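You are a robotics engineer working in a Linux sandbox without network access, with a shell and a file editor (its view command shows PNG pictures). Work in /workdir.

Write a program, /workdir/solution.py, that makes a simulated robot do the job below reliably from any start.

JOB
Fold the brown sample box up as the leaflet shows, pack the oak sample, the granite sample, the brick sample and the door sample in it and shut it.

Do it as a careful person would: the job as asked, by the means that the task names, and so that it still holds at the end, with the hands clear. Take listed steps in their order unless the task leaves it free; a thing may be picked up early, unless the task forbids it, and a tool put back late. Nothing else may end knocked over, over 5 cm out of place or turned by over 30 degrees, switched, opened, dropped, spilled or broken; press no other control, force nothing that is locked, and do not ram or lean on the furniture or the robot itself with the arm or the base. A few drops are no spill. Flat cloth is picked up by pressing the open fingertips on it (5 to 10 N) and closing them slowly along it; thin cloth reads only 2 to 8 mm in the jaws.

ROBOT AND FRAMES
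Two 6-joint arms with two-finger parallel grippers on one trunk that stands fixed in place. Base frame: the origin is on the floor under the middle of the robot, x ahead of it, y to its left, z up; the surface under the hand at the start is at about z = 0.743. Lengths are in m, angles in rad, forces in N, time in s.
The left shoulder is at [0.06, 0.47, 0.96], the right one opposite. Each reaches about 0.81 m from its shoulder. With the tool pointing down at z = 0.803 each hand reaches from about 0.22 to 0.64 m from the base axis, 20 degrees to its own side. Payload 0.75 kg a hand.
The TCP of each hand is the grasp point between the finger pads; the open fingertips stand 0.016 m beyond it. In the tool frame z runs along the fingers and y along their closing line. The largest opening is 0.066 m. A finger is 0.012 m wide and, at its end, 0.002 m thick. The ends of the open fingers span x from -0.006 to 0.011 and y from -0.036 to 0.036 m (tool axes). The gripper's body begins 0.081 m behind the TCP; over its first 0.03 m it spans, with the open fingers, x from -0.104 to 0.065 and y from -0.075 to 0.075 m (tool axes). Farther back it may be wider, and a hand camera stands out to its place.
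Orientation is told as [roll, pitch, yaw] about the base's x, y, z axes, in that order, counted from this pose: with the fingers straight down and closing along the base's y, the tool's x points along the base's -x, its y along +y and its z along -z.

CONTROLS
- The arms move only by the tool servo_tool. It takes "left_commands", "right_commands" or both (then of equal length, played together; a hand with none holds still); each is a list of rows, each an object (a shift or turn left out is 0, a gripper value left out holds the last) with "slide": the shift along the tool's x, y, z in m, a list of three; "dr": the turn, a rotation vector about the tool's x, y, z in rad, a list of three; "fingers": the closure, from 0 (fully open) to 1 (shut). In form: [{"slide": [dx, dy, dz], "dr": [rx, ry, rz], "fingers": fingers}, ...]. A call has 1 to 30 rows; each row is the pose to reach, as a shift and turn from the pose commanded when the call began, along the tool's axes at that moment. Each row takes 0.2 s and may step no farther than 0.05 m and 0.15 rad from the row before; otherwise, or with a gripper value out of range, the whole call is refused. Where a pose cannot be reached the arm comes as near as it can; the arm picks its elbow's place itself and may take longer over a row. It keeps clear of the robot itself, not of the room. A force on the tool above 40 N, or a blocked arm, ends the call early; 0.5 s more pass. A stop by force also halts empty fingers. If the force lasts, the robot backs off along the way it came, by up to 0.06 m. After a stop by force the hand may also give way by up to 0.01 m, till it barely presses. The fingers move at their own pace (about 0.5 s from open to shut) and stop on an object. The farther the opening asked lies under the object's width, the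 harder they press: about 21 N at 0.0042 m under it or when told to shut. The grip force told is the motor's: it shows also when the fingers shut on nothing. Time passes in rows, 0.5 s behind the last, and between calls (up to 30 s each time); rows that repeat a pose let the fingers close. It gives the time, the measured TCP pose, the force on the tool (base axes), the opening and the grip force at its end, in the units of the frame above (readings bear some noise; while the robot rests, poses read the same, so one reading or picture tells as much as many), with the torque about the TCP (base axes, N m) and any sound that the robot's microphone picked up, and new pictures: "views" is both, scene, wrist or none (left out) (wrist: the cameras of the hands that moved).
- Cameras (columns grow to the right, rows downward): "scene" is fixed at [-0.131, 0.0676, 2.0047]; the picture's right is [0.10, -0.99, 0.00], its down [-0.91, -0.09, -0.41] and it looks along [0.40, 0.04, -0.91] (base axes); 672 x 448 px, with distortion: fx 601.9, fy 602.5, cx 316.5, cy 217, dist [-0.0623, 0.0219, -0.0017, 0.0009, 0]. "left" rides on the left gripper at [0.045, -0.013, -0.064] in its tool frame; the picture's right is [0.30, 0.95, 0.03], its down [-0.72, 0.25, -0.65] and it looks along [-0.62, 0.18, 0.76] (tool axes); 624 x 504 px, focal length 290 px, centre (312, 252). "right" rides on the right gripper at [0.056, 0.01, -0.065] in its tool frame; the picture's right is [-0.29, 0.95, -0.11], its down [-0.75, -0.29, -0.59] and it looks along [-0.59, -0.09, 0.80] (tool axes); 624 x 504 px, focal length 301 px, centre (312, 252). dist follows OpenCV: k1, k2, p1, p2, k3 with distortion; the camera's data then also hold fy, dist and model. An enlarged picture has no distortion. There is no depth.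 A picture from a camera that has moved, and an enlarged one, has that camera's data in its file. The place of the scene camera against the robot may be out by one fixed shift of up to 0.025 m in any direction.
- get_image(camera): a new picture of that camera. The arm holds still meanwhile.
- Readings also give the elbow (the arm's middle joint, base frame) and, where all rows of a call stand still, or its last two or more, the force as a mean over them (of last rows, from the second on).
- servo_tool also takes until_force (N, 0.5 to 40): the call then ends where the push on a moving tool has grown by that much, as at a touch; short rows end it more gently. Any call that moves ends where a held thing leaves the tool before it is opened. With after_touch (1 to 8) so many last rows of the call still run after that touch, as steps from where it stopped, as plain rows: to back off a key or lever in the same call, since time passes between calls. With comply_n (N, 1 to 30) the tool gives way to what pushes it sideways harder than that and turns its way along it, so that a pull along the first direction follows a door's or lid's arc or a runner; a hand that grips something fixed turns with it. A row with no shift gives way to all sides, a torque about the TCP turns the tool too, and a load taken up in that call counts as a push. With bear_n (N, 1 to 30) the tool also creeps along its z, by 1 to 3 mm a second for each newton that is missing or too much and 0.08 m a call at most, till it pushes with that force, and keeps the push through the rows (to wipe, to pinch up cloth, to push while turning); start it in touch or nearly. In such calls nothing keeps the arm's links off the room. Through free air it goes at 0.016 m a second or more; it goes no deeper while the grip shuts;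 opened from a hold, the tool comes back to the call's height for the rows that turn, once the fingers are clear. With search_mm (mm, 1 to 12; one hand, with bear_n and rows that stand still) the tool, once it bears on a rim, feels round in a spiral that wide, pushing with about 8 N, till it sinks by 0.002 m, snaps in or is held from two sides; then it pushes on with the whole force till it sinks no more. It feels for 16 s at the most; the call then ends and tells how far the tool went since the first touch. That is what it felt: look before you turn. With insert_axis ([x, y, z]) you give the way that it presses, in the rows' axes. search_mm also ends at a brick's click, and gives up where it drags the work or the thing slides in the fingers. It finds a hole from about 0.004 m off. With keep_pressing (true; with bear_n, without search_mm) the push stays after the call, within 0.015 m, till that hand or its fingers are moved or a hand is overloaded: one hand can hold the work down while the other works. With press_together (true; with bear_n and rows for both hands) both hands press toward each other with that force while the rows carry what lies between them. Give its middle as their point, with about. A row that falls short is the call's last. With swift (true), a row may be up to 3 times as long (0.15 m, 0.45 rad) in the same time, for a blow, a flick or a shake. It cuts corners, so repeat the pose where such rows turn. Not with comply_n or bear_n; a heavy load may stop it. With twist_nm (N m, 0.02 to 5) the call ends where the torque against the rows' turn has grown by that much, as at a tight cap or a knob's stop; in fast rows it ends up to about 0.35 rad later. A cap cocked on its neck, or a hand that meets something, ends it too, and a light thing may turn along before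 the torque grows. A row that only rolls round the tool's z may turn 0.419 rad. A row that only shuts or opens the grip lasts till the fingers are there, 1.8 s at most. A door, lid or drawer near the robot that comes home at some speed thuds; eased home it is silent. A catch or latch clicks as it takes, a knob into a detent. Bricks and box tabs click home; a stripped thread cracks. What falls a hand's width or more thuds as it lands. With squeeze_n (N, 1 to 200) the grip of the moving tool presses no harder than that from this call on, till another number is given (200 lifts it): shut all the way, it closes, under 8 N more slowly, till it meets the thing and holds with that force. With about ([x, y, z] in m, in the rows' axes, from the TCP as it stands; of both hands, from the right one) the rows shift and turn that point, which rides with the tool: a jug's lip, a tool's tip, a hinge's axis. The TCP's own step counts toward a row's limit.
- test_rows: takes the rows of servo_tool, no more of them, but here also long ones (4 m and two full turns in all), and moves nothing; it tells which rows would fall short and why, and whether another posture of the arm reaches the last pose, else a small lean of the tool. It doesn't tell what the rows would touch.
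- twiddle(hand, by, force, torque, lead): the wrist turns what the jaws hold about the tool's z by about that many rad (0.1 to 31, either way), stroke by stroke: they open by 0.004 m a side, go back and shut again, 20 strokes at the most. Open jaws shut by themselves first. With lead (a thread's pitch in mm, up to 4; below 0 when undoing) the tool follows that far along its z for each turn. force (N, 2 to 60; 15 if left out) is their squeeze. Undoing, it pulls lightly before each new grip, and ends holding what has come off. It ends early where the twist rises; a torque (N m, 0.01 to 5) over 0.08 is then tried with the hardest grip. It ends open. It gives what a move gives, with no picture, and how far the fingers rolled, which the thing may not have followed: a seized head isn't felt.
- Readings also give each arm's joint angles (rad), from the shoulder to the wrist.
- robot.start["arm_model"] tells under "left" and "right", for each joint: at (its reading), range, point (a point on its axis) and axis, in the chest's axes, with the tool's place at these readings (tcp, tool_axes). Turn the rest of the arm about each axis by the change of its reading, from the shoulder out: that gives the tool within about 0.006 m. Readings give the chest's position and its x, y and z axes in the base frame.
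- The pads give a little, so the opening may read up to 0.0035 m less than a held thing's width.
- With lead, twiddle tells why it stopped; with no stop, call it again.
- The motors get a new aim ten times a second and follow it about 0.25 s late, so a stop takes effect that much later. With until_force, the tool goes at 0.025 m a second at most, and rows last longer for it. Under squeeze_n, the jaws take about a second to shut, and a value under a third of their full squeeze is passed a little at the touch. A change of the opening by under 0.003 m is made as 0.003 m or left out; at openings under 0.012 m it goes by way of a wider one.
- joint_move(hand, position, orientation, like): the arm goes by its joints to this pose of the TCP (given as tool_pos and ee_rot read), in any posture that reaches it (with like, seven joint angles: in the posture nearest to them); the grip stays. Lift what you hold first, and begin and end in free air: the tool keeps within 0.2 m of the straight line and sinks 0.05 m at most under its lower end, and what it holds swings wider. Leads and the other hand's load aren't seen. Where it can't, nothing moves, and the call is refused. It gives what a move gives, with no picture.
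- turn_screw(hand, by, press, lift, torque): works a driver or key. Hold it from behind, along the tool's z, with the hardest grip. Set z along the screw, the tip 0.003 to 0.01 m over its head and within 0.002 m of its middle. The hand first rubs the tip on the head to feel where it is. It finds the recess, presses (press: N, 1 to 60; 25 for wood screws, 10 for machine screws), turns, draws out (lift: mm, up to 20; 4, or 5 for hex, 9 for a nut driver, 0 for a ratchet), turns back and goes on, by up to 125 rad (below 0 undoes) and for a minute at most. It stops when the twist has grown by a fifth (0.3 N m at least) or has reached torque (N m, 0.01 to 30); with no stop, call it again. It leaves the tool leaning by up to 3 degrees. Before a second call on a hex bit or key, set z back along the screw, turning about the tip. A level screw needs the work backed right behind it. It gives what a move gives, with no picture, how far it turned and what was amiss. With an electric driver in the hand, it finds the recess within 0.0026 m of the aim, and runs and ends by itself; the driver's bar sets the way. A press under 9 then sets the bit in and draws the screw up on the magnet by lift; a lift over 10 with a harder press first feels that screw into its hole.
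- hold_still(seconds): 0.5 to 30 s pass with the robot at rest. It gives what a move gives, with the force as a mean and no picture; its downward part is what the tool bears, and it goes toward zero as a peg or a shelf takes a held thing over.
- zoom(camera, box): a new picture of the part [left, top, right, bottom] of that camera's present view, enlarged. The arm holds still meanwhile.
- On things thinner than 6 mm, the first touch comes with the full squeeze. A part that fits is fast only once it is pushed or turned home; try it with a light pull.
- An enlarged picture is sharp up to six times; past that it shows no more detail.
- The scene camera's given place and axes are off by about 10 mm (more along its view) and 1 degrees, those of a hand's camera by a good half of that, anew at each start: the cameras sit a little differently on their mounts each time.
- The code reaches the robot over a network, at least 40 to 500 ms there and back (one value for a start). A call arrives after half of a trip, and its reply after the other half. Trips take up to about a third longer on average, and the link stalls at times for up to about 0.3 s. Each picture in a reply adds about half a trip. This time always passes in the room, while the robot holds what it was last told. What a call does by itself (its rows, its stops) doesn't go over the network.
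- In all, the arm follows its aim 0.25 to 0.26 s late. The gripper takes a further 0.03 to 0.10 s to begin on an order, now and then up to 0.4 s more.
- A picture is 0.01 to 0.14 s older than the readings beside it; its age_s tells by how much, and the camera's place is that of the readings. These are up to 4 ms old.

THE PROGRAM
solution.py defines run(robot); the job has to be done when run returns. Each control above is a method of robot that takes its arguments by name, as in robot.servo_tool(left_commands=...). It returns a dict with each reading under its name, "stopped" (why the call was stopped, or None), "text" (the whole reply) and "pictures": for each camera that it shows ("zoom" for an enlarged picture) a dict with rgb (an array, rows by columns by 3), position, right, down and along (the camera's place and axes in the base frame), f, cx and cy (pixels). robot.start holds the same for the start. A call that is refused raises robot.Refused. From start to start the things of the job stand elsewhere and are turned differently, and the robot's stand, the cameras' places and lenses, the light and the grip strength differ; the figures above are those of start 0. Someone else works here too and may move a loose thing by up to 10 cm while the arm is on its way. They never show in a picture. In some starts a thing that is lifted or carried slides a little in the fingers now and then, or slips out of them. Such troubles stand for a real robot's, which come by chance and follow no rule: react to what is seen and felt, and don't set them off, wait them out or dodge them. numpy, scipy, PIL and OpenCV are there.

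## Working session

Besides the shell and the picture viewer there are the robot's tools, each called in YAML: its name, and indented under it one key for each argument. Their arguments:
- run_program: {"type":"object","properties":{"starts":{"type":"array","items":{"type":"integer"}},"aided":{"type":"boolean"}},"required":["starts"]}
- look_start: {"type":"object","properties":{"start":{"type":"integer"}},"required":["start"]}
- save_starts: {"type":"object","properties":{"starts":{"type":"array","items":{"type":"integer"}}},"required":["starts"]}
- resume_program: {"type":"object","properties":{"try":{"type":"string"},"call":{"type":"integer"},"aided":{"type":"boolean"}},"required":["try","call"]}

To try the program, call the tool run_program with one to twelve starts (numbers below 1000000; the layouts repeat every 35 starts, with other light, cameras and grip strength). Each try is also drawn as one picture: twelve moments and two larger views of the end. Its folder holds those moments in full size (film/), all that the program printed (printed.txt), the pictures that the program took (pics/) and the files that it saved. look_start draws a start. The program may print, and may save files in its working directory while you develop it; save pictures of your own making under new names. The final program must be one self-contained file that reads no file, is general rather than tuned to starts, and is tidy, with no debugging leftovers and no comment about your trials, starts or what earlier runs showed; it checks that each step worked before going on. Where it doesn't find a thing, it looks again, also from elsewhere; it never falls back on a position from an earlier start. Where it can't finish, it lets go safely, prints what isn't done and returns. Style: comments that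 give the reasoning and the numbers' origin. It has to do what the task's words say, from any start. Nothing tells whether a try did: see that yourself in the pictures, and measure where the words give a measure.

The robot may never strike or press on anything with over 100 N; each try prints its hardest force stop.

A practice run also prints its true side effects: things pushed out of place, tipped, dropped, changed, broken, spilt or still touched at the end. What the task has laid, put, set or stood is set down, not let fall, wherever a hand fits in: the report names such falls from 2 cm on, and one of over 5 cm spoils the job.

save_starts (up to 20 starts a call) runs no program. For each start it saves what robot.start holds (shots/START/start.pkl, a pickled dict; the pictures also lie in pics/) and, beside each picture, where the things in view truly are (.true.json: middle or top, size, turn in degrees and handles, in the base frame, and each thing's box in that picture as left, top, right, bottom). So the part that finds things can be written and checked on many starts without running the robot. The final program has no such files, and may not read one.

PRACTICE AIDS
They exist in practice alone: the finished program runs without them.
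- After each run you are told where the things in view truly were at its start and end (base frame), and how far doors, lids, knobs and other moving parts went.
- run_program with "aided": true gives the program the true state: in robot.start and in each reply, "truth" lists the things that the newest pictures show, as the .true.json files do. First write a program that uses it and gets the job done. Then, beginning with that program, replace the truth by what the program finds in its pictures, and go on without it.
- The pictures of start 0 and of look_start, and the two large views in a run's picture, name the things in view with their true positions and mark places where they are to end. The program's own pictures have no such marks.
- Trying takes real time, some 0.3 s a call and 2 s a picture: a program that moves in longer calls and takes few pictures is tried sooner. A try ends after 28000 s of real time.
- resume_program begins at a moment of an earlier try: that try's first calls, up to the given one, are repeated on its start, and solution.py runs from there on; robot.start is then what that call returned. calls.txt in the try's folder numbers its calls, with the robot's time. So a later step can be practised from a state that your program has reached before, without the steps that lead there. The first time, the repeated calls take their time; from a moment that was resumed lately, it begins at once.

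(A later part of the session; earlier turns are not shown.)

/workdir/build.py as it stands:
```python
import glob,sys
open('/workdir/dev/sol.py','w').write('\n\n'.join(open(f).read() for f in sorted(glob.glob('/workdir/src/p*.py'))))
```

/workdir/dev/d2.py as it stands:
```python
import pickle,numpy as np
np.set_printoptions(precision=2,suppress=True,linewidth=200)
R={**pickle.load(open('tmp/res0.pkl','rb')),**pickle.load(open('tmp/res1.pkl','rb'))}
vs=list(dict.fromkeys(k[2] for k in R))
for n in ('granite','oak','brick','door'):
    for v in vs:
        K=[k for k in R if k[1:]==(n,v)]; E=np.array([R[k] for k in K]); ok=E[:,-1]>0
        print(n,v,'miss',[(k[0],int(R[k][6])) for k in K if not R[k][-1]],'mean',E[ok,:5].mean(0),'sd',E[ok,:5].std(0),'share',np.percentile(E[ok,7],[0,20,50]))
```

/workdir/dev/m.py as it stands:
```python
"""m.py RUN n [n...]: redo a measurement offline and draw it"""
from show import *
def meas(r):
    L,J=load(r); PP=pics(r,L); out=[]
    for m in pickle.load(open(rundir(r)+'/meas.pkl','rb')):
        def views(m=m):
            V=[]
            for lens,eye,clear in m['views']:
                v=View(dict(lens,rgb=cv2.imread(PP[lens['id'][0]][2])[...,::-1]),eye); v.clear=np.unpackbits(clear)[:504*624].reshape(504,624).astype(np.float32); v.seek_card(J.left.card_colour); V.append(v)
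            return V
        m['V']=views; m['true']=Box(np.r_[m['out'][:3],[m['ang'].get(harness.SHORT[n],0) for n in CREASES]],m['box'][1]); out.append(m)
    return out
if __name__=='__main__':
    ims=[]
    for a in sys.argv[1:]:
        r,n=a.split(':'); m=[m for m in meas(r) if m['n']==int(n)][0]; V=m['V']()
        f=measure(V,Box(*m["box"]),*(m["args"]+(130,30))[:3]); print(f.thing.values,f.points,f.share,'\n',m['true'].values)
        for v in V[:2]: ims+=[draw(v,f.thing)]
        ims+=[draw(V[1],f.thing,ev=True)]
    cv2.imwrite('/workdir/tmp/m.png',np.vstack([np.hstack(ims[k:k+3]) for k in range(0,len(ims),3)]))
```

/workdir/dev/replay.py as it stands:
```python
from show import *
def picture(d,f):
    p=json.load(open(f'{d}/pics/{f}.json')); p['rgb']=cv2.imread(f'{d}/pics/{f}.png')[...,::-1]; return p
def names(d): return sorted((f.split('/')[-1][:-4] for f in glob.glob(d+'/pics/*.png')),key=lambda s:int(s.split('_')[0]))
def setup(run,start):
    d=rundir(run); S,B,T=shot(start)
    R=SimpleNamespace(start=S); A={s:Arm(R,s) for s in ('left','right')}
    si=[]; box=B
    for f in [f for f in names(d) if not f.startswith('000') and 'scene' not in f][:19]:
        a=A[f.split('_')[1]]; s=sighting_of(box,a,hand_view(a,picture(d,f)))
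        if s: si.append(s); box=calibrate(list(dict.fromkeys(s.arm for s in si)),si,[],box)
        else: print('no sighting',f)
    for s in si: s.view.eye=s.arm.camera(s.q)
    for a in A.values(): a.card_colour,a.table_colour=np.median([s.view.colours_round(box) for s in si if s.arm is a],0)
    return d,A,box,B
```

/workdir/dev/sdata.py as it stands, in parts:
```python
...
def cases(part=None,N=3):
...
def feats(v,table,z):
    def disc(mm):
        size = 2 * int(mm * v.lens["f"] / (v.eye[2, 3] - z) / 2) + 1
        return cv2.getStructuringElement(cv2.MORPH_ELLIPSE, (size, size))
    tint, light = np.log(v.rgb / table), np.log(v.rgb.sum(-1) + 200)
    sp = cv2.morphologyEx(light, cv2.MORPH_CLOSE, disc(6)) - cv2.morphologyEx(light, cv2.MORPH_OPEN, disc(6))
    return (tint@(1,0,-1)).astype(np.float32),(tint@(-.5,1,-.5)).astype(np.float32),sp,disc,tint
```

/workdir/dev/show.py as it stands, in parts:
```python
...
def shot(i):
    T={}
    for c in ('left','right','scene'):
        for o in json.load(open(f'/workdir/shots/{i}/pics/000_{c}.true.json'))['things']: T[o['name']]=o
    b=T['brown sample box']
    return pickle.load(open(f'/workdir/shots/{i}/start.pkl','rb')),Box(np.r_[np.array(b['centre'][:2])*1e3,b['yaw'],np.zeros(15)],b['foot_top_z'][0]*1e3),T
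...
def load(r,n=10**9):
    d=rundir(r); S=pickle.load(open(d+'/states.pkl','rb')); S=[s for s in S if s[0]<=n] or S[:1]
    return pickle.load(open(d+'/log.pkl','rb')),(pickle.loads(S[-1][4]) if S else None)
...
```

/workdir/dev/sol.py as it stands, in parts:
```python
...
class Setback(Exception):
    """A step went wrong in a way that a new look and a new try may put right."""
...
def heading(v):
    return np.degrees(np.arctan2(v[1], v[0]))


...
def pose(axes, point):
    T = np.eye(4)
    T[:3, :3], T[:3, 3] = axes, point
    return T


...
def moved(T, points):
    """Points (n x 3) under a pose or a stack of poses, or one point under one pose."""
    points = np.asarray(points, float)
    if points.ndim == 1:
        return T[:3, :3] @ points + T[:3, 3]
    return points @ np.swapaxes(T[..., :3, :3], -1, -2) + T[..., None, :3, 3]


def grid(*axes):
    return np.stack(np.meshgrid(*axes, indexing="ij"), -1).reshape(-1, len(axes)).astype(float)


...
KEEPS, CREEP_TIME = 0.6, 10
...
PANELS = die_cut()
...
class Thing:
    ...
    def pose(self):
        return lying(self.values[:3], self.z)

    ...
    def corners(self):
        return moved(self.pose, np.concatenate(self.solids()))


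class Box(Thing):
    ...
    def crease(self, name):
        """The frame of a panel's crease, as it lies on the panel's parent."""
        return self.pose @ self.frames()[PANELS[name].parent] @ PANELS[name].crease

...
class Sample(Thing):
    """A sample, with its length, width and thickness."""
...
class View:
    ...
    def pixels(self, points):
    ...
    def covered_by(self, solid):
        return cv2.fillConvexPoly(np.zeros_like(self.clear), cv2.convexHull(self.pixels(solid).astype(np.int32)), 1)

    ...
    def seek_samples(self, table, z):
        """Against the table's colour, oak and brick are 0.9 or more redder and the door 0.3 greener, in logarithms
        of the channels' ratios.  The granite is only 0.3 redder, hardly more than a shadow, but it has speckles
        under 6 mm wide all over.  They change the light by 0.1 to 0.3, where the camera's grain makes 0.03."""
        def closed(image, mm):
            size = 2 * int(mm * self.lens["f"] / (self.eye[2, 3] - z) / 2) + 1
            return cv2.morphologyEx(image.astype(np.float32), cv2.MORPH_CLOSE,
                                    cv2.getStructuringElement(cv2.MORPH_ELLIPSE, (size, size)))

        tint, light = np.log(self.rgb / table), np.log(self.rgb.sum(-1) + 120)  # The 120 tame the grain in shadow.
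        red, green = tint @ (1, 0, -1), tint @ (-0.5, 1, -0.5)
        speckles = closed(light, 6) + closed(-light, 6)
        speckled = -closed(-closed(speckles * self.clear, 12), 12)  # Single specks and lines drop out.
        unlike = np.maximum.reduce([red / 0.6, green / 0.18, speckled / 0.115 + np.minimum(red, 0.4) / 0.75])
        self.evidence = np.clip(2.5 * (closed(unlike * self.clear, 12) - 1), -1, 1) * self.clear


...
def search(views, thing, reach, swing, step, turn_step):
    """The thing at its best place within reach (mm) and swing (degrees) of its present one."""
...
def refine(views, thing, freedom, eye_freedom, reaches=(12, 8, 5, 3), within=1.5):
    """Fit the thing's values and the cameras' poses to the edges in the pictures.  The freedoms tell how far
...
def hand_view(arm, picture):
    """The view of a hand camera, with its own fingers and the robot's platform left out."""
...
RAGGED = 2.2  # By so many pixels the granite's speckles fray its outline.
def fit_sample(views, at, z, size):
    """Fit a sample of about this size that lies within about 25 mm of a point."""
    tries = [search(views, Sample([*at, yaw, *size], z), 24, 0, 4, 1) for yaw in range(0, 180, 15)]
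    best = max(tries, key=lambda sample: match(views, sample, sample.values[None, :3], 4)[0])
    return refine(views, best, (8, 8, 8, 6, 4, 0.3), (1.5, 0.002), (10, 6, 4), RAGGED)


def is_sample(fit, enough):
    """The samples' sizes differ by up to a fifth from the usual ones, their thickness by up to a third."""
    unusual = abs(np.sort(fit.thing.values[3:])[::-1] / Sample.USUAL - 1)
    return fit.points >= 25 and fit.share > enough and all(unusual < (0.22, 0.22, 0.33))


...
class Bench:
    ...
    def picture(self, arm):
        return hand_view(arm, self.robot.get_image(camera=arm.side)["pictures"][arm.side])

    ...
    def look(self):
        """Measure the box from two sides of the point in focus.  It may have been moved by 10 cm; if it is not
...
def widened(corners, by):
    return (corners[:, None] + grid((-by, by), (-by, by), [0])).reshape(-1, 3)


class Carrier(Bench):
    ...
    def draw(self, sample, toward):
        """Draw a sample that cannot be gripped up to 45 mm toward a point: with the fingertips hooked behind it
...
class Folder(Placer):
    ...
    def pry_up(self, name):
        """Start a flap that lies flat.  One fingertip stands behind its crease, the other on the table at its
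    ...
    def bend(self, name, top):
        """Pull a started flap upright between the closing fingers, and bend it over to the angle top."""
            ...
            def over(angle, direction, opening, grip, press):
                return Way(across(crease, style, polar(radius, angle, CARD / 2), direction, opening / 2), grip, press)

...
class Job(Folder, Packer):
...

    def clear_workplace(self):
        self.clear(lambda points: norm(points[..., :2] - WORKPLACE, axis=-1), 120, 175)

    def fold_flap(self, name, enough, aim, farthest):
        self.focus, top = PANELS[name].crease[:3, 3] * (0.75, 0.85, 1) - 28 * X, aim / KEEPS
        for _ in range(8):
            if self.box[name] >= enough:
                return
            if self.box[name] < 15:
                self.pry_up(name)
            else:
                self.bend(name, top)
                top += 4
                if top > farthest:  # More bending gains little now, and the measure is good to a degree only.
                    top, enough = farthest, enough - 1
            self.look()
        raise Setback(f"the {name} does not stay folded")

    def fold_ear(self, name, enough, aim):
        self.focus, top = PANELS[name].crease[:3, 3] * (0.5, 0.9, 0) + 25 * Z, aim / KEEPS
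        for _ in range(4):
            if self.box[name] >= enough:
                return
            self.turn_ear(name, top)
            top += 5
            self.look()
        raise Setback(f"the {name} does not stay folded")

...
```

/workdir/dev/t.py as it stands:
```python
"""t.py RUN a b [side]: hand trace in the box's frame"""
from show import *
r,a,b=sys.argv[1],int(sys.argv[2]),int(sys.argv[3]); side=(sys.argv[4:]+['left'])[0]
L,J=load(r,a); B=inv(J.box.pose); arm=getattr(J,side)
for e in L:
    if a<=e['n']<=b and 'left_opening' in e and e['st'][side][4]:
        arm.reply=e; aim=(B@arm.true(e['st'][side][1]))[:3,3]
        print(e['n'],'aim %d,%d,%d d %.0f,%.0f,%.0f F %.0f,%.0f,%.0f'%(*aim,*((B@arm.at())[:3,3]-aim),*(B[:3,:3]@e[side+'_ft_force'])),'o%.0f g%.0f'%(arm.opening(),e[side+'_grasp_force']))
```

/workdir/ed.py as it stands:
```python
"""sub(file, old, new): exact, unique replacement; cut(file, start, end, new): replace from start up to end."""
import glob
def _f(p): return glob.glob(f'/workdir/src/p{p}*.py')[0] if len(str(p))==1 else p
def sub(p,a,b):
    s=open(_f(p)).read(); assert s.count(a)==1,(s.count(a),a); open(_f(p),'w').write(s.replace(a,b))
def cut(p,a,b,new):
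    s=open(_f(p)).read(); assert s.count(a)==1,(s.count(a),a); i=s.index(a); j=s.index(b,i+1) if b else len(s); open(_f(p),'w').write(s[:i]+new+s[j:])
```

```bash
cd /workdir && cat > dev/pry.py <<'EOF'
import glob,re,sys,collections
K={'far side':'rs','near side':'ls','far wing':'rlw','near wing':'llw','tuck':'lf'}
P=collections.defaultdict(list); B=collections.defaultdict(list)
for f in sorted(glob.glob('runs/*/log.txt')):
    if int(f[5:8])<int(sys.argv[1]): continue
    ang=collections.defaultdict(lambda:(0,0)); act=None
    for l in open(f):
        m=re.search(r'(pry_up|bend) (\w+ side|\w+ wing|tuck)',l)
        if m and 'SETBACK' not in l: act=[m[1],K[m[2]],'']; ind=len(l.split('s ',1)[1])-len(l.split('s ',1)[1].lstrip())
        if act and 'SETBACK' in l: act[2]+='F' if 'force' in l else 'X' if 'hold' in l else '?'
        if ' look ' in l:
            old=dict(ang)
            for k,a,b in re.findall(r'(\w+)=(-?\d+)/?(-?\d+)?',l): ang[k]=(int(a),int(b or a))
            i=len(l.split('s ',1)[1])-len(l.split('s ',1)[1].lstrip())
            if act and i<=ind:
                k=act[1]; o=old.get(k,(0,0))
                if act[0]=='pry_up': P[k].append((o[1],ang[k][1],act[2]))
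                elif o[0]<60: B[k].append((o[1],o[0],act[2]))
                act=None
for k in K.values():
    print(k,'pry',' '.join('%d>%d%s'%x for x in sorted(P[k])))
    print(k,'bend',' '.join('%d(%d)%s'%x if x[2] else '%d'%x[0] for x in sorted(B[k])))
EOF
python3 dev/pry.py 75
```

```text
rs pry 0>0? 0>4 0>4 0>5 0>5 0>5 0>5 0>5 0>5 0>5 0>6 0>6 0>6 0>6 0>6 0>6 0>6 0>7 0>7 0>7 0>7 0>7 0>7 0>7 0>7 0>7 0>7 0>7 0>7 0>7 0>7 0>7 0>8 0>8 0>8 0>8 0>8 0>8 0>8 0>8 0>8 0>8 0>8 0>8 0>8 0>8 0>8 0>9 0>12 0>13 0>13 0>14 0>14 0>14 0>14 0>15 0>15 0>15 0>16 0>16 0>20 0>20 0>20 0>22 0>22 4>15 4>20 5>10 5>16 5>17 5>17 5>20 5>22 5>22 6>16 6>18 6>21 6>21 6>22 6>23 6>26 7>12 7>15 7>17 7>19 7>19 7>19F 7>20 7>20 7>20 7>21 7>22 7>22 7>22 7>24 7>24 8>8F 8>13 8>19 8>20 8>20 8>20 8>21 8>21 8>22 8>22 8>22 8>22 8>22 8>23 8>25 8>26 9>26 10>25 12>25 13>27 13>31 14>29 14>29 14>30 15>28 15>29 16>16
rs bend 12 12(12)X 12(12)X 13 14 15 15 15 16 16(15)F 16 16 17 17 17 18 19 19 19 19 20 20 20 20 20 20 20 20 20 20 20 21 21 21 21 21 22 22 22 22 22 22 22 22 22 22 22 22 22 23 23(23)F 23(23)F 23(23)F 23 24 24 25 25 25 25(25)F 26 26 26 27 28 29 29 29 30 31 37
ls pry 0>0 0>0 0>3 0>4 0>6 0>6 0>7 0>7 0>7 0>7 0>7 0>7 0>7 0>7 0>7 0>7 0>7 0>7 0>7 0>7 0>7 0>7 0>7 0>7 0>7 0>7 0>7 0>7F 0>8 0>8 0>12 0>12 0>12 0>12 0>12 0>12 0>12F 0>13 0>13 0>13 0>13 0>13 0>13 0>13 0>13 0>13 0>13 0>13 0>13 0>13 0>13 0>13 0>14 0>14 0>14 0>14 0>14 0>15 0>15 0>16F 0>17 0>18 0>19 0>20 0>20 0>20 3>15 4>14 6>18 6>19F 7>7F 7>18 7>19 7>19 7>19 7>19 7>20 7>20 7>20 7>20 7>20F 7>21 7>21 7>21 7>22 7>22 7>22 7>22 7>23 7>24 7>25 7>26 7>26 8>19 8>23 12>16 12>22 12>24 12>26 12>28 12>28 12>30 13>20 13>21 13>23 13>23 13>23 13>23 13>23 13>24 13>26F 13>28 13>29 13>30 13>32 14>21 14>24 14>24 14>27 14>31 14>33 15>27 15>28 16>20
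ls bend 13 13(13)X 15 16 17 17(17)X 18 18 18(17)F 19 19 19 19 19 19 19(18)F 19 20 20(18)? 20(18)F 20(18)X 20 20 20 20 20 20 20 21 21 21 21(20)F 21 21 22 22 22 22 22 22 23 23 23 23 23(22)? 23(22)F 23 23 23 24(22)F 24 24 24 24(23)X 24(23)X 24 24 25 25 26 26 26(25)? 26 27(25)F 27 28 28 28 28 29 30 30 31 32 33
rlw pry 0>0 0>0 0>0 0>3 0>3 0>4 0>6 0>6 0>7 0>7 0>7 0>7 0>8 0>8 0>9 0>9 0>9 0>9 0>9 0>9 0>9 0>10 0>10 0>10 0>10 0>10 0>11 0>11 0>12 0>12 0>12 0>14 0>14 0>15 0>15 0>16 0>17 0>17 0>17 0>17 0>17 0>18 0>19 0>20 0>21 0>21 0>22 0>22 0>22 0>22 0>22 0>22 0>22 0>22 0>24 0>25 0>25 0>26 3>22 3>23 4>23 6>11 6>15 7>12 7>20 7>22 7>24 8>25 8>30 9>19 9>22 9>22F 9>23 9>24 9>26 9>32 10>17 10>22 10>23 10>24 10>34 11>18 11>22 11>32 12>24 12>27 12>27 12>32 14>23 14>30 15>30 17>37
rlw bend 15(15)F 15 16 17 17 17 17 17 18 18 19 19 20 20 21 21 22 22 22 22 22 22 22 22 22 22 22 22 22 22 23 23 23 23 23 24 24 24 24 24 25 25 25 26 26 27 27 30 30 30 32 32 32 34 37
llw pry 0>0 0>2 0>3 0>6 0>7 0>7 0>8 0>8 0>8 0>9 0>9 0>9 0>10 0>10 0>11 0>11 0>11 0>12 0>13 0>13 0>13 0>13 0>14 0>14 0>14 0>14 0>14 0>14 0>14 0>14 0>15 0>15 0>16 0>16 0>16 0>17 0>17 0>17 0>17 0>17 0>17 0>17 0>17 0>18 0>18 0>18 0>19 0>19 0>20 0>20 0>21 0>22 0>22 0>22 0>23 0>23 2>14 3>18 6>21 7>22 7>26 8>21 8>23 8>26 9>9F 9>22 9>24 9>24F 10>24 10>25 11>16 11>26 11>26 12>26 13>17 13>29 13>29 14>26 14>27 14>27 14>28 14>28 14>29 14>34
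llw bend 13 14 14 14(15)X 15 15 16 16 16 16 17 17 17 17 17 17 17(17)X 17 17(18)F 18 18 18 18 19 19 20 20 21 21 21 21 22 22 22 22 22 22 23 23 23 24 24 24 25 26 26 26 26 26 26 27 27 28 28 29 29 29 34
lf pry 0>0 0>3 0>4 0>7 0>7 0>8 0>9 0>9 0>9 0>9F 0>10 0>10 0>14F 0>16 0>16 0>18 0>18 0>18 0>18 0>18 0>18 0>18 0>19 0>19 0>19 0>19 0>19 0>19 0>19 0>20 0>20 0>20 0>20 0>20 0>20 0>21 0>21 0>21 0>21 0>21 0>22 0>22 0>22 0>22 0>23 0>23 0>23 0>23 0>23 0>24 0>24 0>24 0>24 0>25 0>25 0>25 3>24 4>27 7>22 7>30 8>28 9>17 9>17F 9>26 9>31 10>20 10>27 14>17F
lf bend 16 16 17 17 17 18 18 18 18 18 18 18 19 19 19 19 19 19 19 20 20 20 20 20 20 20 21 21 21 21 21 22 22 22 22 22 23 23 23 23 23 24 24 24 24 24 25 25 25 26 27 27 28 30 31
```

```bash
cd /workdir && python3 dev/t.py 087_start133 82 103; echo; python3 dev/t.py 087_start32 124 148
```

```text
82 aim 123,0,25 d 1,-1,0 F 1,-0,1 o66 g0
84 aim 123,0,25 d 1,-1,0 F 1,-0,2 o66 g0
85 aim 123,0,10 d 0,-0,-0 F 0,0,1 o66 g0
86 aim 123,0,0 d -1,0,0 F -1,2,11 o65 g0
87 aim 123,0,0 d -1,1,-0 F -2,1,22 o65 g0
88 aim 123,0,1 d -1,0,-1 F 5,-3,21 o66 g0
89 aim 123,0,1 d -1,0,-1 F 1,-2,24 o65 g0
90 aim 121,0,1 d -1,0,-1 F 2,-3,30 o60 g12
91 aim 120,0,2 d -1,1,-1 F 4,-4,27 o60 g13
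92 aim 120,0,3 d -0,0,-1 F 5,-4,28 o60 g14
93 aim 120,0,4 d -0,0,-1 F 4,-3,29 o60 g14
94 aim 120,0,5 d -0,0,-1 F 5,-5,24 o60 g14
95 aim 119,0,6 d -0,0,-1 F 4,-5,25 o60 g14
96 aim 119,0,7 d -0,0,-1 F 4,-6,27 o60 g12
97 aim 119,0,9 d 0,0,-1 F 4,-6,28 o60 g15
98 aim 117,0,12 d 0,0,-1 F 3,-6,25 o59 g13
99 aim 116,0,14 d 1,1,-1 F 2,-3,22 o56 g6
100 aim 115,0,17 d 0,1,-2 F -1,-2,25 o52 g0
101 aim 118,0,10 d -2,1,-0 F -2,1,3 o54 g0
102 aim 118,0,40 d 1,2,-3 F -0,-0,-3 o66 g0
103 aim 99,45,165 d 3,-5,-10 F -5,3,-0 o66 g0

124 aim 123,0,25 d 1,-0,-1 F 0,-0,2 o66 g0
125 aim 123,0,10 d 0,0,-3 F 0,-1,1 o66 g0
126 aim 123,0,10 d -0,0,-5 F 2,-2,-2 o66 g0
127 aim 123,0,10 d -3,2,-6 F 6,-4,-2 o66 g0
128 aim 123,0,10 d -2,1,-5 F 7,-5,-3 o66 g0
129 aim 123,0,10 d -3,2,-3 F 3,-1,-3 o66 g0
130 aim 123,0,10 d 1,1,1 F -0,1,-3 o66 g0
131 aim 123,0,10 d 1,0,1 F 1,-1,-1 o66 g0
132 aim 123,0,0 d 1,-1,1 F -7,4,7 o66 g0
133 aim 123,0,0 d 1,-1,1 F -2,1,21 o65 g0
134 aim 123,0,1 d 1,-1,-1 F 5,-1,27 o65 g0
135 aim 121,0,1 d 2,-1,-0 F 7,-4,25 o60 g13
136 aim 120,0,2 d 3,-0,-0 F 5,-3,26 o59 g16
137 aim 120,0,3 d 3,-1,-0 F 9,-5,27 o59 g16
138 aim 119,0,4 d 3,-1,-0 F 4,-4,27 o59 g16
139 aim 119,0,5 d 3,-1,0 F 7,-4,26 o59 g15
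140 aim 119,0,6 d 3,-1,-0 F 5,-5,26 o59 g15
141 aim 119,0,7 d 3,-1,0 F 4,-5,26 o59 g14
142 aim 118,0,9 d 3,-1,0 F 7,-5,26 o59 g13
143 aim 117,0,12 d 3,-0,1 F 8,-4,26 o58 g13
144 aim 116,0,14 d 3,-0,-0 F 5,-6,19 o55 g7
145 aim 114,0,17 d 4,-1,-0 F 5,-3,21 o55 g6
146 aim 113,0,19 d 4,-1,-0 F 2,-2,24 o55 g4
147 aim 111,0,21 d 4,-1,-2 F 1,-0,1 o52 g0
148 aim 87,0,55 d -0,0,-2 F 3,-3,-4 o66 g0
```

```bash
cd /workdir && cat > tmp/e.py <<'EOF'
from ed import *
cut('c','    def fold_flap(','\n    def fold_ear','''    def fold_flap(self, name, enough, aim, farthest):
        """Pry a flap up till a fingertip fits well under its edge, or higher if it has slid away, and bend it."""
        self.focus, top = PANELS[name].crease[:3, 3] * (0.75, 0.85, 1) - 28 * X, aim / KEEPS
        for _ in range(9):
            if self.box[name] >= enough:
                return
            if self.box[name] < (27 if self.just_bent == name else 18):
                self.just_bent = None
                self.pry_up(name)
            else:
                self.just_bent = name
                self.bend(name, top)
                top += 4
                if top > farthest:  # More bending gains little now, and the measure is good to a degree only.
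                    top, enough = farthest, enough - 1
            self.look()
        raise Setback(f"the {name} does not stay folded")
''')
sub('c','''    def clear_workplace(self):''','''    just_bent = None  # The flap that the last move was meant to bend.

    def clear_workplace(self):''')
EOF
PYTHONPATH=. python3 tmp/e.py; python3 build.py && cp dev/sol.py solution.py && cp dev/sol.py tmp/sol_088.py && python3 -c "import solution" && awk 'length>120' solution.py; cat > dev/d.py <<'EOF'
# close-up pictures of samples: does the new rule still fit them?
from sdata import *
ims=[]
for r,fs in (('084_start123',['959_right','1006_right','1123_right','1242_right']),):
    d,A,box,B=pickle.load(open(f'tmp/cal/{r}.pkl','rb'))
for f in sorted(glob.glob('tmp/cal/084*.pkl')):
    d,A,box,B=pickle.load(open(f,'rb')); st=int(f.split('start')[1][:-4]); S,_,T=shot(st)
    o=T['granite sample']; s=Sample([*np.array(o['centre'][:2])*1e3,o['yaw'],*np.array(o['size'])*1e3],B.z)
    P=box.pose@inv(B.pose)@s.pose; s=Sample([*P[:2,3],heading(P[:2,0]),*s.values[3:]],box.z)
    for n in names(d):
        if 'scene' in n: continue
        j=json.load(open(f'{d}/pics/{n}.json')); p=np.array(j['position'])*1e3
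        if p[2]<box.z+200 and norm(p[:2]-s.values[:2])<110 and int(n.split('_')[0])>90:
            a=A[n.split('_')[1]]; v=hand_view(a,picture(d,n))
            if norm(v.pixels(s.pose[:3,3])-(300,200))>130: continue
            v.seek_samples(a.table_colour,box.z)
            fit=refine([v],search([v],s,15,12,3,3),(5,5,5,1.5,1.5,1),(.3,.001),(16,8,5),RAGGED)
            print(st,n,fit.thing.values-s.values,fit.points,'%.2f'%fit.share)
            c=tuple(v.pixels(s.pose[:3,3]+10*Z)); crop=lambda im:cv2.getRectSubPix(im,(220,220),c)
            ims.append(np.vstack([crop(draw(v,fit.thing)),crop(draw(v,ev=True))])); break
ims+=[0*ims[0]]*(12-len(ims))
cv2.imwrite('tmp/o.png',np.vstack([np.hstack(ims[:6]),np.hstack(ims[6:])]))
EOF
./py dev/d.py
```

```text
105 921_right [-0.9  2.7 -0.9  2.2  1.8  0.9] 44 0.79
107 904_left [ 0.5 -0.4  0.9  3.5  2.3  1.2] 44 0.73
110 939_right [ 3.8  2.3 -1.3  0.9  3.4  1. ] 43 0.75
113 833_right [3.8 1.1 0.8 2.  2.8 0.9] 42 0.75
116 885_right [ 2.5  0.4 -0.5  2.1  3.7  1.1] 42 0.75
120 969_right [ 1.7 -0.7 -0.7 -0.5  2.5  0.3] 48 0.86
135 955_right [ 3.5 -0.6 -0.2  2.1  2.7  1. ] 49 0.82
32 1004_right [-1.2  1.6 -1.3  1.5  2.1  0.7] 51 0.84
33 912_right [-0.7  1.1 -0.5  1.7  3.2  0.9] 46 0.84
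34 913_right [3.1 0.8 0.3 2.2 3.5 1.3] 52 0.83
```

View /workdir/tmp/o.png

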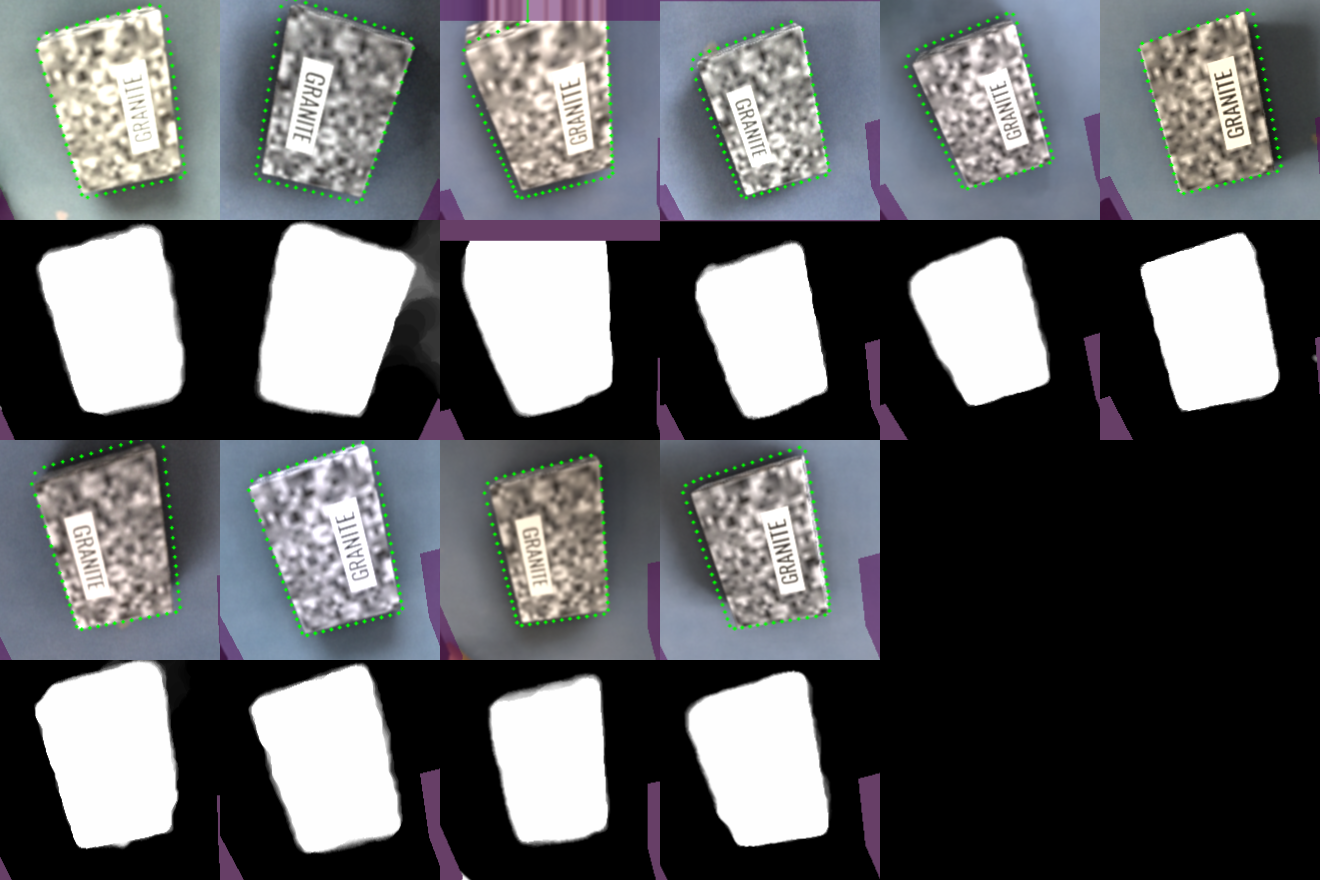

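```bash
cd /workdir && cat > dev/d.py <<'EOF'
from sdata import *
np.set_printoptions(precision=2)
def seek(self,table,z,wb,th):
    def closed(image, mm):
        size = 2 * int(mm * self.lens["f"] / (self.eye[2, 3] - z) / 2) + 1
        return cv2.morphologyEx(image.astype(np.float32), cv2.MORPH_CLOSE, cv2.getStructuringElement(cv2.MORPH_ELLIPSE, (size, size)))
    tint, light = np.log(self.rgb / table), np.log(self.rgb.sum(-1) + 120)
    red, green = tint @ (1, 0, -1), tint @ (-0.5, 1, -0.5)
    speckles = wb*(closed(light, 6)-light) + light+closed(-light, 6)
    speckled = -closed(-closed(speckles * self.clear, 12), 12)
    unlike = np.maximum.reduce([red / 0.6, green / 0.18, speckled / th + np.minimum(red, 0.4) / 0.75])
    self.evidence = np.clip(2.5 * (closed(unlike * self.clear, 12) - 1), -1, 1) * self.clear
VAR=[(1,.115),(.5,.095),(0,.08),(0,.06)]
res={}
for st,a,box,V,sm,T in cases(int(sys.argv[1])):
    d,A,_,_=pickle.load(open(glob.glob(f'tmp/cal/*start{st}.pkl')[0],'rb'))
    for n,s in sm.items():
        close=None
        for f in names(d):
            if 'scene' in f or int(f.split('_')[0])<90: continue
            p=np.array(json.load(open(f'{d}/pics/{f}.json'))['position'])*1e3
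            if p[2]<box.z+200 and norm(p[:2]-s.values[:2])<110:
                c=A[f.split('_')[1]]; v=hand_view(c,picture(d,f))
                if norm(v.pixels(s.pose[:3,3])-(300,200))<110: close=v,c; break
        for var in VAR:
            for v in V: seek(v,a.table_colour,box.z,*var)
            fits=[('far',fit_sample(V,s.values[:2],box.z,Sample.USUAL))]
            if close:
                v,c=close; seek(v,c.table_colour,box.z,*var)
                try: fits.append(('close',refine([v],search([v],s,15,12,3,3),(5,5,5,1.5,1.5,1),(.3,.001),(16,8,5),RAGGED)))
                except ValueError: pass
            for k,f in fits:
                e=f.thing.values-s.values; e[2]=(e[2]+90)%180-90
                res[st,n,(k,var)]=np.r_[e,f.points,f.share,is_sample(f,.6)]
pickle.dump(res,open(f'tmp/res{sys.argv[1]}.pkl','wb'))
EOF
export OMP_NUM_THREADS=1 OPENBLAS_NUM_THREADS=1; (python3 dev/d.py 0 &  python3 dev/d.py 1; wait); sed -i 's/vs=list(dict.fromkeys(k\[2\] for k in R))/vs=sorted(set(k[2] for k in R))/' dev/d2.py; python3 dev/d2.py | grep -v "^oak\|^brick"
```

```text
granite ('close', (0, 0.06)) miss [(107, 31)] mean [ 0.47  0.74 -0.3   0.09  0.57] sd [1.86 1.26 0.49 0.49 0.41] share [0.7  0.89 0.91]
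granite ('close', (0, 0.08)) miss [] mean [ 0.36  0.67 -0.26 -0.06  0.42] sd [1.8  1.23 0.48 0.46 0.4 ] share [0.79 0.88 0.9 ]
granite ('close', (0.5, 0.095)) miss [] mean [ 1.18  0.74 -0.1   0.49  1.74] sd [2.08 1.31 0.54 0.78 0.62] share [0.78 0.84 0.86]
granite ('close', (1, 0.115)) miss [] mean [ 1.69  0.82 -0.16  1.48  2.89] sd [2.13 1.36 0.64 1.07 0.6 ] share [0.73 0.79 0.83]
granite ('far', (0, 0.06)) miss [] mean [ 1.34  0.94 -0.2  -0.42 -0.84] sd [1.95 1.79 0.63 1.43 0.89] share [0.84 0.94 0.96]
granite ('far', (0, 0.08)) miss [] mean [ 1.35  0.91 -0.14 -0.78 -1.11] sd [2.   1.85 0.77 1.54 0.94] share [0.84 0.91 0.95]
granite ('far', (0.5, 0.095)) miss [] mean [ 1.67  0.92 -0.14 -0.54 -0.76] sd [2.03 1.87 0.76 1.65 1.24] share [0.78 0.87 0.95]
granite ('far', (1, 0.115)) miss [] mean [ 2.27  1.07 -0.36  0.69  0.79] sd [2.12 1.92 0.76 1.82 1.63] share [0.71 0.87 0.92]
door ('close', (0, 0.06)) miss [(110, 17)] mean [ 1.31  0.75 -0.11 -0.1   0.58] sd [2.69 1.32 0.37 0.61 0.56] share [0.71 0.88 1.  ]
door ('close', (0, 0.08)) miss [(110, 17)] mean [ 1.31  0.75 -0.1  -0.11  0.58] sd [2.68 1.32 0.38 0.61 0.57] share [0.83 0.96 1.  ]
door ('close', (0.5, 0.095)) miss [(110, 17)] mean [ 1.31  0.75 -0.1  -0.11  0.59] sd [2.68 1.32 0.37 0.61 0.58] share [0.75 0.92 1.  ]
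door ('close', (1, 0.115)) miss [(110, 17)] mean [ 1.3   0.75 -0.11 -0.11  0.57] sd [2.68 1.32 0.38 0.62 0.58] share [0.73 0.87 0.97]
door ('far', (0, 0.06)) miss [] mean [ 1.81  0.58 -0.16 -0.06 -0.01] sd [2.4  1.4  0.55 0.98 1.35] share [0.92 0.98 1.  ]
door ('far', (0, 0.08)) miss [] mean [ 1.81  0.58 -0.16 -0.06 -0.01] sd [2.4  1.4  0.55 0.98 1.35] share [0.93 0.98 1.  ]
door ('far', (0.5, 0.095)) miss [] mean [ 1.81  0.58 -0.16 -0.06 -0.01] sd [2.4  1.4  0.55 0.98 1.35] share [0.93 0.98 1.  ]
door ('far', (1, 0.115)) miss [] mean [ 1.81  0.58 -0.16 -0.06 -0.01] sd [2.4  1.4  0.54 0.98 1.35] share [0.93 0.98 1.  ]
```

```bash
cd /workdir && cat > dev/d.py <<'EOF'
from sdata import *
np.set_printoptions(precision=2); o=[]
for st,a,box,V,sm,T in cases():
    g=sm['granite']; I=[];O=[]
    for v in V:
        red,gr,sp,disc,tint=feats(v,a.table_colour,box.z); l=np.log(v.rgb.sum(-1)+120)
        F=cv2.morphologyEx(cv2.morphologyEx(cv2.morphologyEx(l,cv2.MORPH_TOPHAT,disc(6)),cv2.MORPH_CLOSE,disc(12)),cv2.MORPH_OPEN,disc(12))
        I.append(F[(v.covered_by(moved(g.pose,grid((-.4,.4),(-.38,.38),[1])*g.values[3:]))*v.clear)>0])
        O.append(F[(v.covered_by(widened(g.corners(),18))*(1-v.covered_by(widened(g.corners(),6)))*v.clear)>0])
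    o.append((np.median(np.concatenate(I)),np.percentile(np.concatenate(O),95)))
print(np.min(o,0),np.max(o,0))
EOF
./py dev/d.py; cat > tmp/e.py <<'EOF'
from ed import *
sub(4,'''The granite is only 0.3 redder, hardly more than a shadow, but it has speckles
        under 6 mm wide all over.  They change the light by 0.1 to 0.3, where the camera's grain makes 0.03."""''',
'''The granite is only 0.3 redder, hardly more than a shadow, but it has speckles
        under 6 mm wide all over.  They are lighter by 0.1 to 0.3, where the camera's grain makes 0.03 at most."""''')
sub(4,'speckles = closed(light, 6) + closed(-light, 6)','speckles = light + closed(-light, 6)')
sub(4,'speckled / 0.115','speckled / 0.08')
EOF
PYTHONPATH=. python3 tmp/e.py; python3 build.py && cp dev/sol.py solution.py && cp dev/sol.py tmp/sol_088.py && python3 -c "import solution" && awk 'length>120' solution.py
```

```text
[0.09 0.01] [0.31 0.03]
```

run_program:
  starts: [158,168,145,165,170,153,160,141,149,152,156,147]

```text
start 158: the program ran to its end; ended at 3204 s after 1168 calls; force stops 0; side effects: none; picture: runs/088_start158/film.png
truly, at the start (base frame, m): brown sample box middle [0.289, 0.169, 0.744], turned -8.0 degrees; oak sample middle [0.448, -0.122, 0.755], turned 119.0 degrees; brown sample box inside top [0.289, 0.171, 0.746], turned -8.0 degrees; brick sample middle [0.334, -0.098, 0.753], turned -133.0 degrees; door sample middle [0.399, -0.235, 0.751], turned 139.0 degrees; brown sample box right front ear middle [0.397, 0.045, 0.744], turned to -0.0 degrees (shut 90.0, open 0.0); brown sample box front wall middle [0.274, 0.061, 0.744], turned to -0.0 degrees (shut 90.0, open 0.0); brown sample box wall top middle [0.269, 0.031, 0.744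], turned to -0.0 degrees (shut 90.0, open 0.0); brown sample box right side middle [0.412, 0.152, 0.744], turned to 0.0 degrees (shut 90.0, open 0.0); brown sample box inner wall middle [0.265, 0.001, 0.744], turned to -0.0 degrees (shut 90.0, open 0.0); brown sample box right back ear middle [0.427, 0.258, 0.744], turned to 0.0 degrees (shut 90.0, open 0.0); brown sample box back wall middle [0.305, 0.278, 0.744], turned to -0.0 degrees (shut 90.0, open 0.0); brown sample box left side middle [0.166, 0.187, 0.744], turned to 0.0 degrees (shut 90.0, open 0.0); leaflet middle [0.635, 0.166, 0.876], turned -96.0 degrees; brown sample box left back ear middle [0.182, 0.293, 0.744], turned to 0.0 degrees (shut 90.0, open 0.0); air scrubber switch middle [0.327, -0.459, 0.615], turned to -0.0 degrees (shut 0.0, open 50.0)
truly, at the end (base frame, m): brown sample box middle [0.388, 0.214, 0.744], turned 2.0 degrees; oak sample middle [0.427, 0.189, 0.758], turned -179.0 degrees; brown sample box inside top [0.388, 0.216, 0.746], turned 2.0 degrees; granite sample middle [0.425, 0.248, 0.755], turned 3.0 degrees; brick sample middle [0.353, 0.247, 0.756], turned -179.0 degrees; brown sample box lid flap middle [0.379, 0.461, 0.889], turned to 63.3 degrees (shut 90.0, open 0.0); brown sample box left lid wing middle [0.291, 0.39, 0.841], turned to 94.5 degrees (shut 90.0, open 0.0); brown sample box lid middle [0.381, 0.403, 0.822], turned to -1.0 degrees (shut 90.0, open 0.0); brown sample box right lid wing middle [0.47, 0.397, 0.841], turned to 97.4 degrees (shut 90.0, open 0.0); brown sample box left back ear middle [0.318, 0.292, 0.772], turned to 86.3 degrees (shut 90.0, open 0.0); brown sample box back wall middle [0.384, 0.318, 0.761], turned to 36.5 degrees (shut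 90.0, open 0.0); brown sample box right back ear middle [0.453, 0.298, 0.773], turned to 84.4 degrees (shut 90.0, open 0.0); brown sample box wall top middle [0.391, 0.136, 0.8], turned to 82.2 degrees (shut 90.0, open 0.0); brown sample box right side middle [0.485, 0.218, 0.772], turned to 88.8 degrees (shut 90.0, open 0.0); brown sample box inner wall middle [0.391, 0.14, 0.773], turned to 96.9 degrees (shut 90.0, open 0.0); air scrubber switch middle [0.327, -0.459, 0.615], turned to -0.0 degrees (shut 0.0, open 50.0)
truly, parts that move: brown sample box right front ear turns from 90 (shut) to 0 (open) degrees: -0 at the start, -21.3 to 140.2 on the way, 89.6 at the end; brown sample box front wall turns from 90 (shut) to 0 (open) degrees: -0 at the start, -0.4 to 90.5 on the way, 89.5 at the end; brown sample box wall top turns from 90 (shut) to 0 (open) degrees: -0 at the start, -0.3 to 97.4 on the way, 82.2 at the end; brown sample box right side turns from 90 (shut) to 0 (open) degrees: 0 at the start, 0 to 145.5 on the way, 88.8 at the end; brown sample box inner wall turns from 90 (shut) to 0 (open) degrees: -0 at the start, -0.4 to 108.2 on the way, 96.9 at the end; brown sample box right back ear turns from 90 (shut) to 0 (open) degrees: 0 at the start, -21.6 to 148.3 on the way, 84.4 at the end; brown sample box back wall turns from 90 (shut) to 0 (open) degrees: -0 at the start, -2 to 90.4 on the way, 36.5 at the end; brown sample box left side turns from 90 (shut) to 0 (open) degrees: 0 at the start, 0 to 143.3 on the way, 90.2 at the end
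Setback while trying to pack sample 4 of 4: a sample was not found.
Setback while trying to pack sample 4 of 4: a sample was not found.
Setback while trying to pack sample 4 of 4: a sample was not found.
Setback while trying to pack sample 4 of 4: a sample was not found.
Setback while trying to pack sample 4 of 4: a sample was not found.
Setback while trying to pack sample 4 of 4: a sample was not found.
Gave up, because a sample was not found.  Not done: pack sample 4 of 4, shut the lid, take the hands away.

start 168: the program ran to its end; ended at 2738 s after 1090 calls; force stops 0; side effects: none; picture: runs/088_start168/film.png
truly, at the start (base frame, m): brown sample box middle [0.34, 0.213, 0.749], turned 13.0 degrees; oak sample middle [0.411, -0.035, 0.759], turned 60.0 degrees; brown sample box inside top [0.34, 0.215, 0.75], turned 13.0 degrees; granite sample middle [0.569, 0.099, 0.757], turned 90.0 degrees; brick sample middle [0.605, -0.038, 0.757], turned -9.0 degrees; door sample middle [0.39, -0.158, 0.756], turned -95.0 degrees; brown sample box inner wall middle [0.377, 0.047, 0.749], turned to -0.0 degrees (shut 90.0, open 0.0); brown sample box wall top middle [0.371, 0.076, 0.749], turned to -0.0 degrees (shut 90.0, open 0.0); brown sample box left front ear middle [0.243, 0.081, 0.749], turned to -0.0 degrees (shut 90.0, open 0.0); brown sample box front wall middle [0.364, 0.107, 0.749], turned to -0.0 degrees (shut 90.0, open 0.0); brown sample box left side middle [0.219, 0.186, 0.749], turned to 0.0 degrees (shut 90.0, open 0.0); brown sample box back wall middle [0.316, 0.32, 0.749], turned to -0.0 degrees (shut 90.0, open 0.0); brown sample box right front ear middle [0.485, 0.135, 0.749], turned to -0.0 degrees (shut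 90.0, open 0.0); brown sample box right side middle [0.461, 0.24, 0.749], turned to 0.0 degrees (shut 90.0, open 0.0); brown sample box left back ear middle [0.195, 0.291, 0.749], turned to 0.0 degrees (shut 90.0, open 0.0); brown sample box right back ear middle [0.437, 0.345, 0.749], turned to 0.0 degrees (shut 90.0, open 0.0)
truly, at the end (base frame, m): brown sample box middle [0.402, 0.299, 0.749], turned 16.0 degrees; brown sample box left back ear middle [0.316, 0.356, 0.777], turned to 89.5 degrees (shut 90.0, open 0.0); brown sample box back wall middle [0.379, 0.379, 0.777], turned to 87.8 degrees (shut 90.0, open 0.0); brown sample box lid middle [0.4, 0.306, 0.801], turned to 94.5 degrees (shut 90.0, open 0.0); brown sample box left lid wing middle [0.313, 0.279, 0.78], turned to 92.3 degrees (shut 90.0, open 0.0); brown sample box left side middle [0.309, 0.273, 0.777], turned to 89.7 degrees (shut 90.0, open 0.0); brown sample box wall top middle [0.423, 0.223, 0.805], turned to 82.0 degrees (shut 90.0, open 0.0); brown sample box right side middle [0.495, 0.325, 0.777], turned to 89.7 degrees (shut 90.0, open 0.0); brown sample box lid flap middle [0.421, 0.231, 0.775], turned to 85.3 degrees (shut 90.0, open 0.0); brown sample box inner wall middle [0.422, 0.227, 0.778], turned to 97.2 degrees (shut 90.0, open 0.0); brown sample box front wall middle [0.424, 0.22, 0.777], turned to 89.5 degrees (shut 90.0, open 0.0); leaflet middle [0.638, 0.402, 0.88], turned -70.0 degrees
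truly, parts that move: brown sample box inner wall turns from 90 (shut) to 0 (open) degrees: -0 at the start, -0.1 to 108 on the way, 97.2 at the end; brown sample box wall top turns from 90 (shut) to 0 (open) degrees: -0 at the start, -0 to 97.7 on the way, 82 at the end; brown sample box left front ear turns from 90 (shut) to 0 (open) degrees: -0 at the start, -21 to 141.1 on the way, 89.6 at the end; brown sample box front wall turns from 90 (shut) to 0 (open) degrees: -0 at the start, -0.4 to 91.4 on the way, 89.5 at the end; brown sample box left side turns from 90 (shut) to 0 (open) degrees: 0 at the start, 0 to 145.3 on the way, 89.7 at the end; brown sample box back wall turns from 90 (shut) to 0 (open) degrees: -0 at the start, -2 to 89.8 on the way, 87.8 at the end; brown sample box right front ear turns from 90 (shut) to 0 (open) degrees: -0 at the start, -23.3 to 140.3 on the way, 89.6 at the end; brown sample box right side turns from 90 (shut) to 0 (open) degrees: 0 at the start, 0 to 146.2 on the way, 89.7 at the end
The box is folded, packed and shut.

start 145: the program ran to its end; ended at 2988 s after 1056 calls; force stops 1, the hardest at 40 N; side effects: none; picture: runs/088_start145/film.png
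truly, at the start (base frame, m): brown sample box middle [0.272, 0.373, 0.741], turned 15.0 degrees; oak sample middle [0.224, 0.11, 0.751], turned -34.0 degrees; brown sample box inside top [0.271, 0.374, 0.743], turned 15.0 degrees; granite sample middle [0.481, 0.004, 0.749], turned -130.0 degrees; brick sample middle [0.347, 0.022, 0.75], turned 6.0 degrees; door sample middle [0.418, 0.178, 0.749], turned -130.0 degrees; brown sample box inner wall middle [0.316, 0.208, 0.741], turned to -0.0 degrees (shut 90.0, open 0.0); brown sample box wall top middle [0.308, 0.237, 0.741], turned to -0.0 degrees (shut 90.0, open 0.0); brown sample box front wall middle [0.3, 0.267, 0.741], turned to -0.0 degrees (shut 90.0, open 0.0); brown sample box right side middle [0.392, 0.405, 0.741], turned to 0.0 degrees (shut 90.0, open 0.0); brown sample box right front ear middle [0.42, 0.301, 0.741], turned to -0.0 degrees (shut 90.0, open 0.0); brown sample box back wall middle [0.244, 0.478, 0.741], turned to -0.0 degrees (shut 90.0, open 0.0); brown sample box right back ear middle [0.364, 0.509, 0.741], turned to 0.0 degrees (shut 90.0, open 0.0); leaflet middle [0.599, 0.392, 0.872], turned -74.0 degrees; brown sample box lid middle [0.217, 0.578, 0.741], turned to 0.0 degrees (shut 90.0, open 0.0); brown sample box right lid wing middle [0.325, 0.611, 0.741], turned to 0.0 degrees (shut 90.0, open 0.0)
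truly, at the end (base frame, m): brown sample box middle [0.377, 0.308, 0.741], turned 16.0 degrees; brown sample box left back ear middle [0.29, 0.364, 0.769], turned to 89.5 degrees (shut 90.0, open 0.0); brown sample box back wall middle [0.353, 0.387, 0.769], turned to 87.8 degrees (shut 90.0, open 0.0); brown sample box lid middle [0.375, 0.315, 0.793], turned to 94.3 degrees (shut 90.0, open 0.0); brown sample box left lid wing middle [0.289, 0.287, 0.772], turned to 94.3 degrees (shut 90.0, open 0.0); brown sample box left side middle [0.284, 0.281, 0.769], turned to 89.7 degrees (shut 90.0, open 0.0); brown sample box right lid wing middle [0.463, 0.338, 0.772], turned to 91.8 degrees (shut 90.0, open 0.0); brown sample box wall top middle [0.399, 0.233, 0.797], turned to 82.7 degrees (shut 90.0, open 0.0); brown sample box right side middle [0.469, 0.335, 0.769], turned to 89.7 degrees (shut 90.0, open 0.0); brown sample box lid flap middle [0.396, 0.241, 0.767], turned to 85.5 degrees (shut 90.0, open 0.0); brown sample box inner wall middle [0.398, 0.236, 0.77], turned to 96.5 degrees (shut 90.0, open 0.0); brown sample box front wall middle [0.4, 0.229, 0.769], turned to 89.5 degrees (shut 90.0, open 0.0); leaflet middle [0.599, 0.392, 0.872], turned -74.0 degrees
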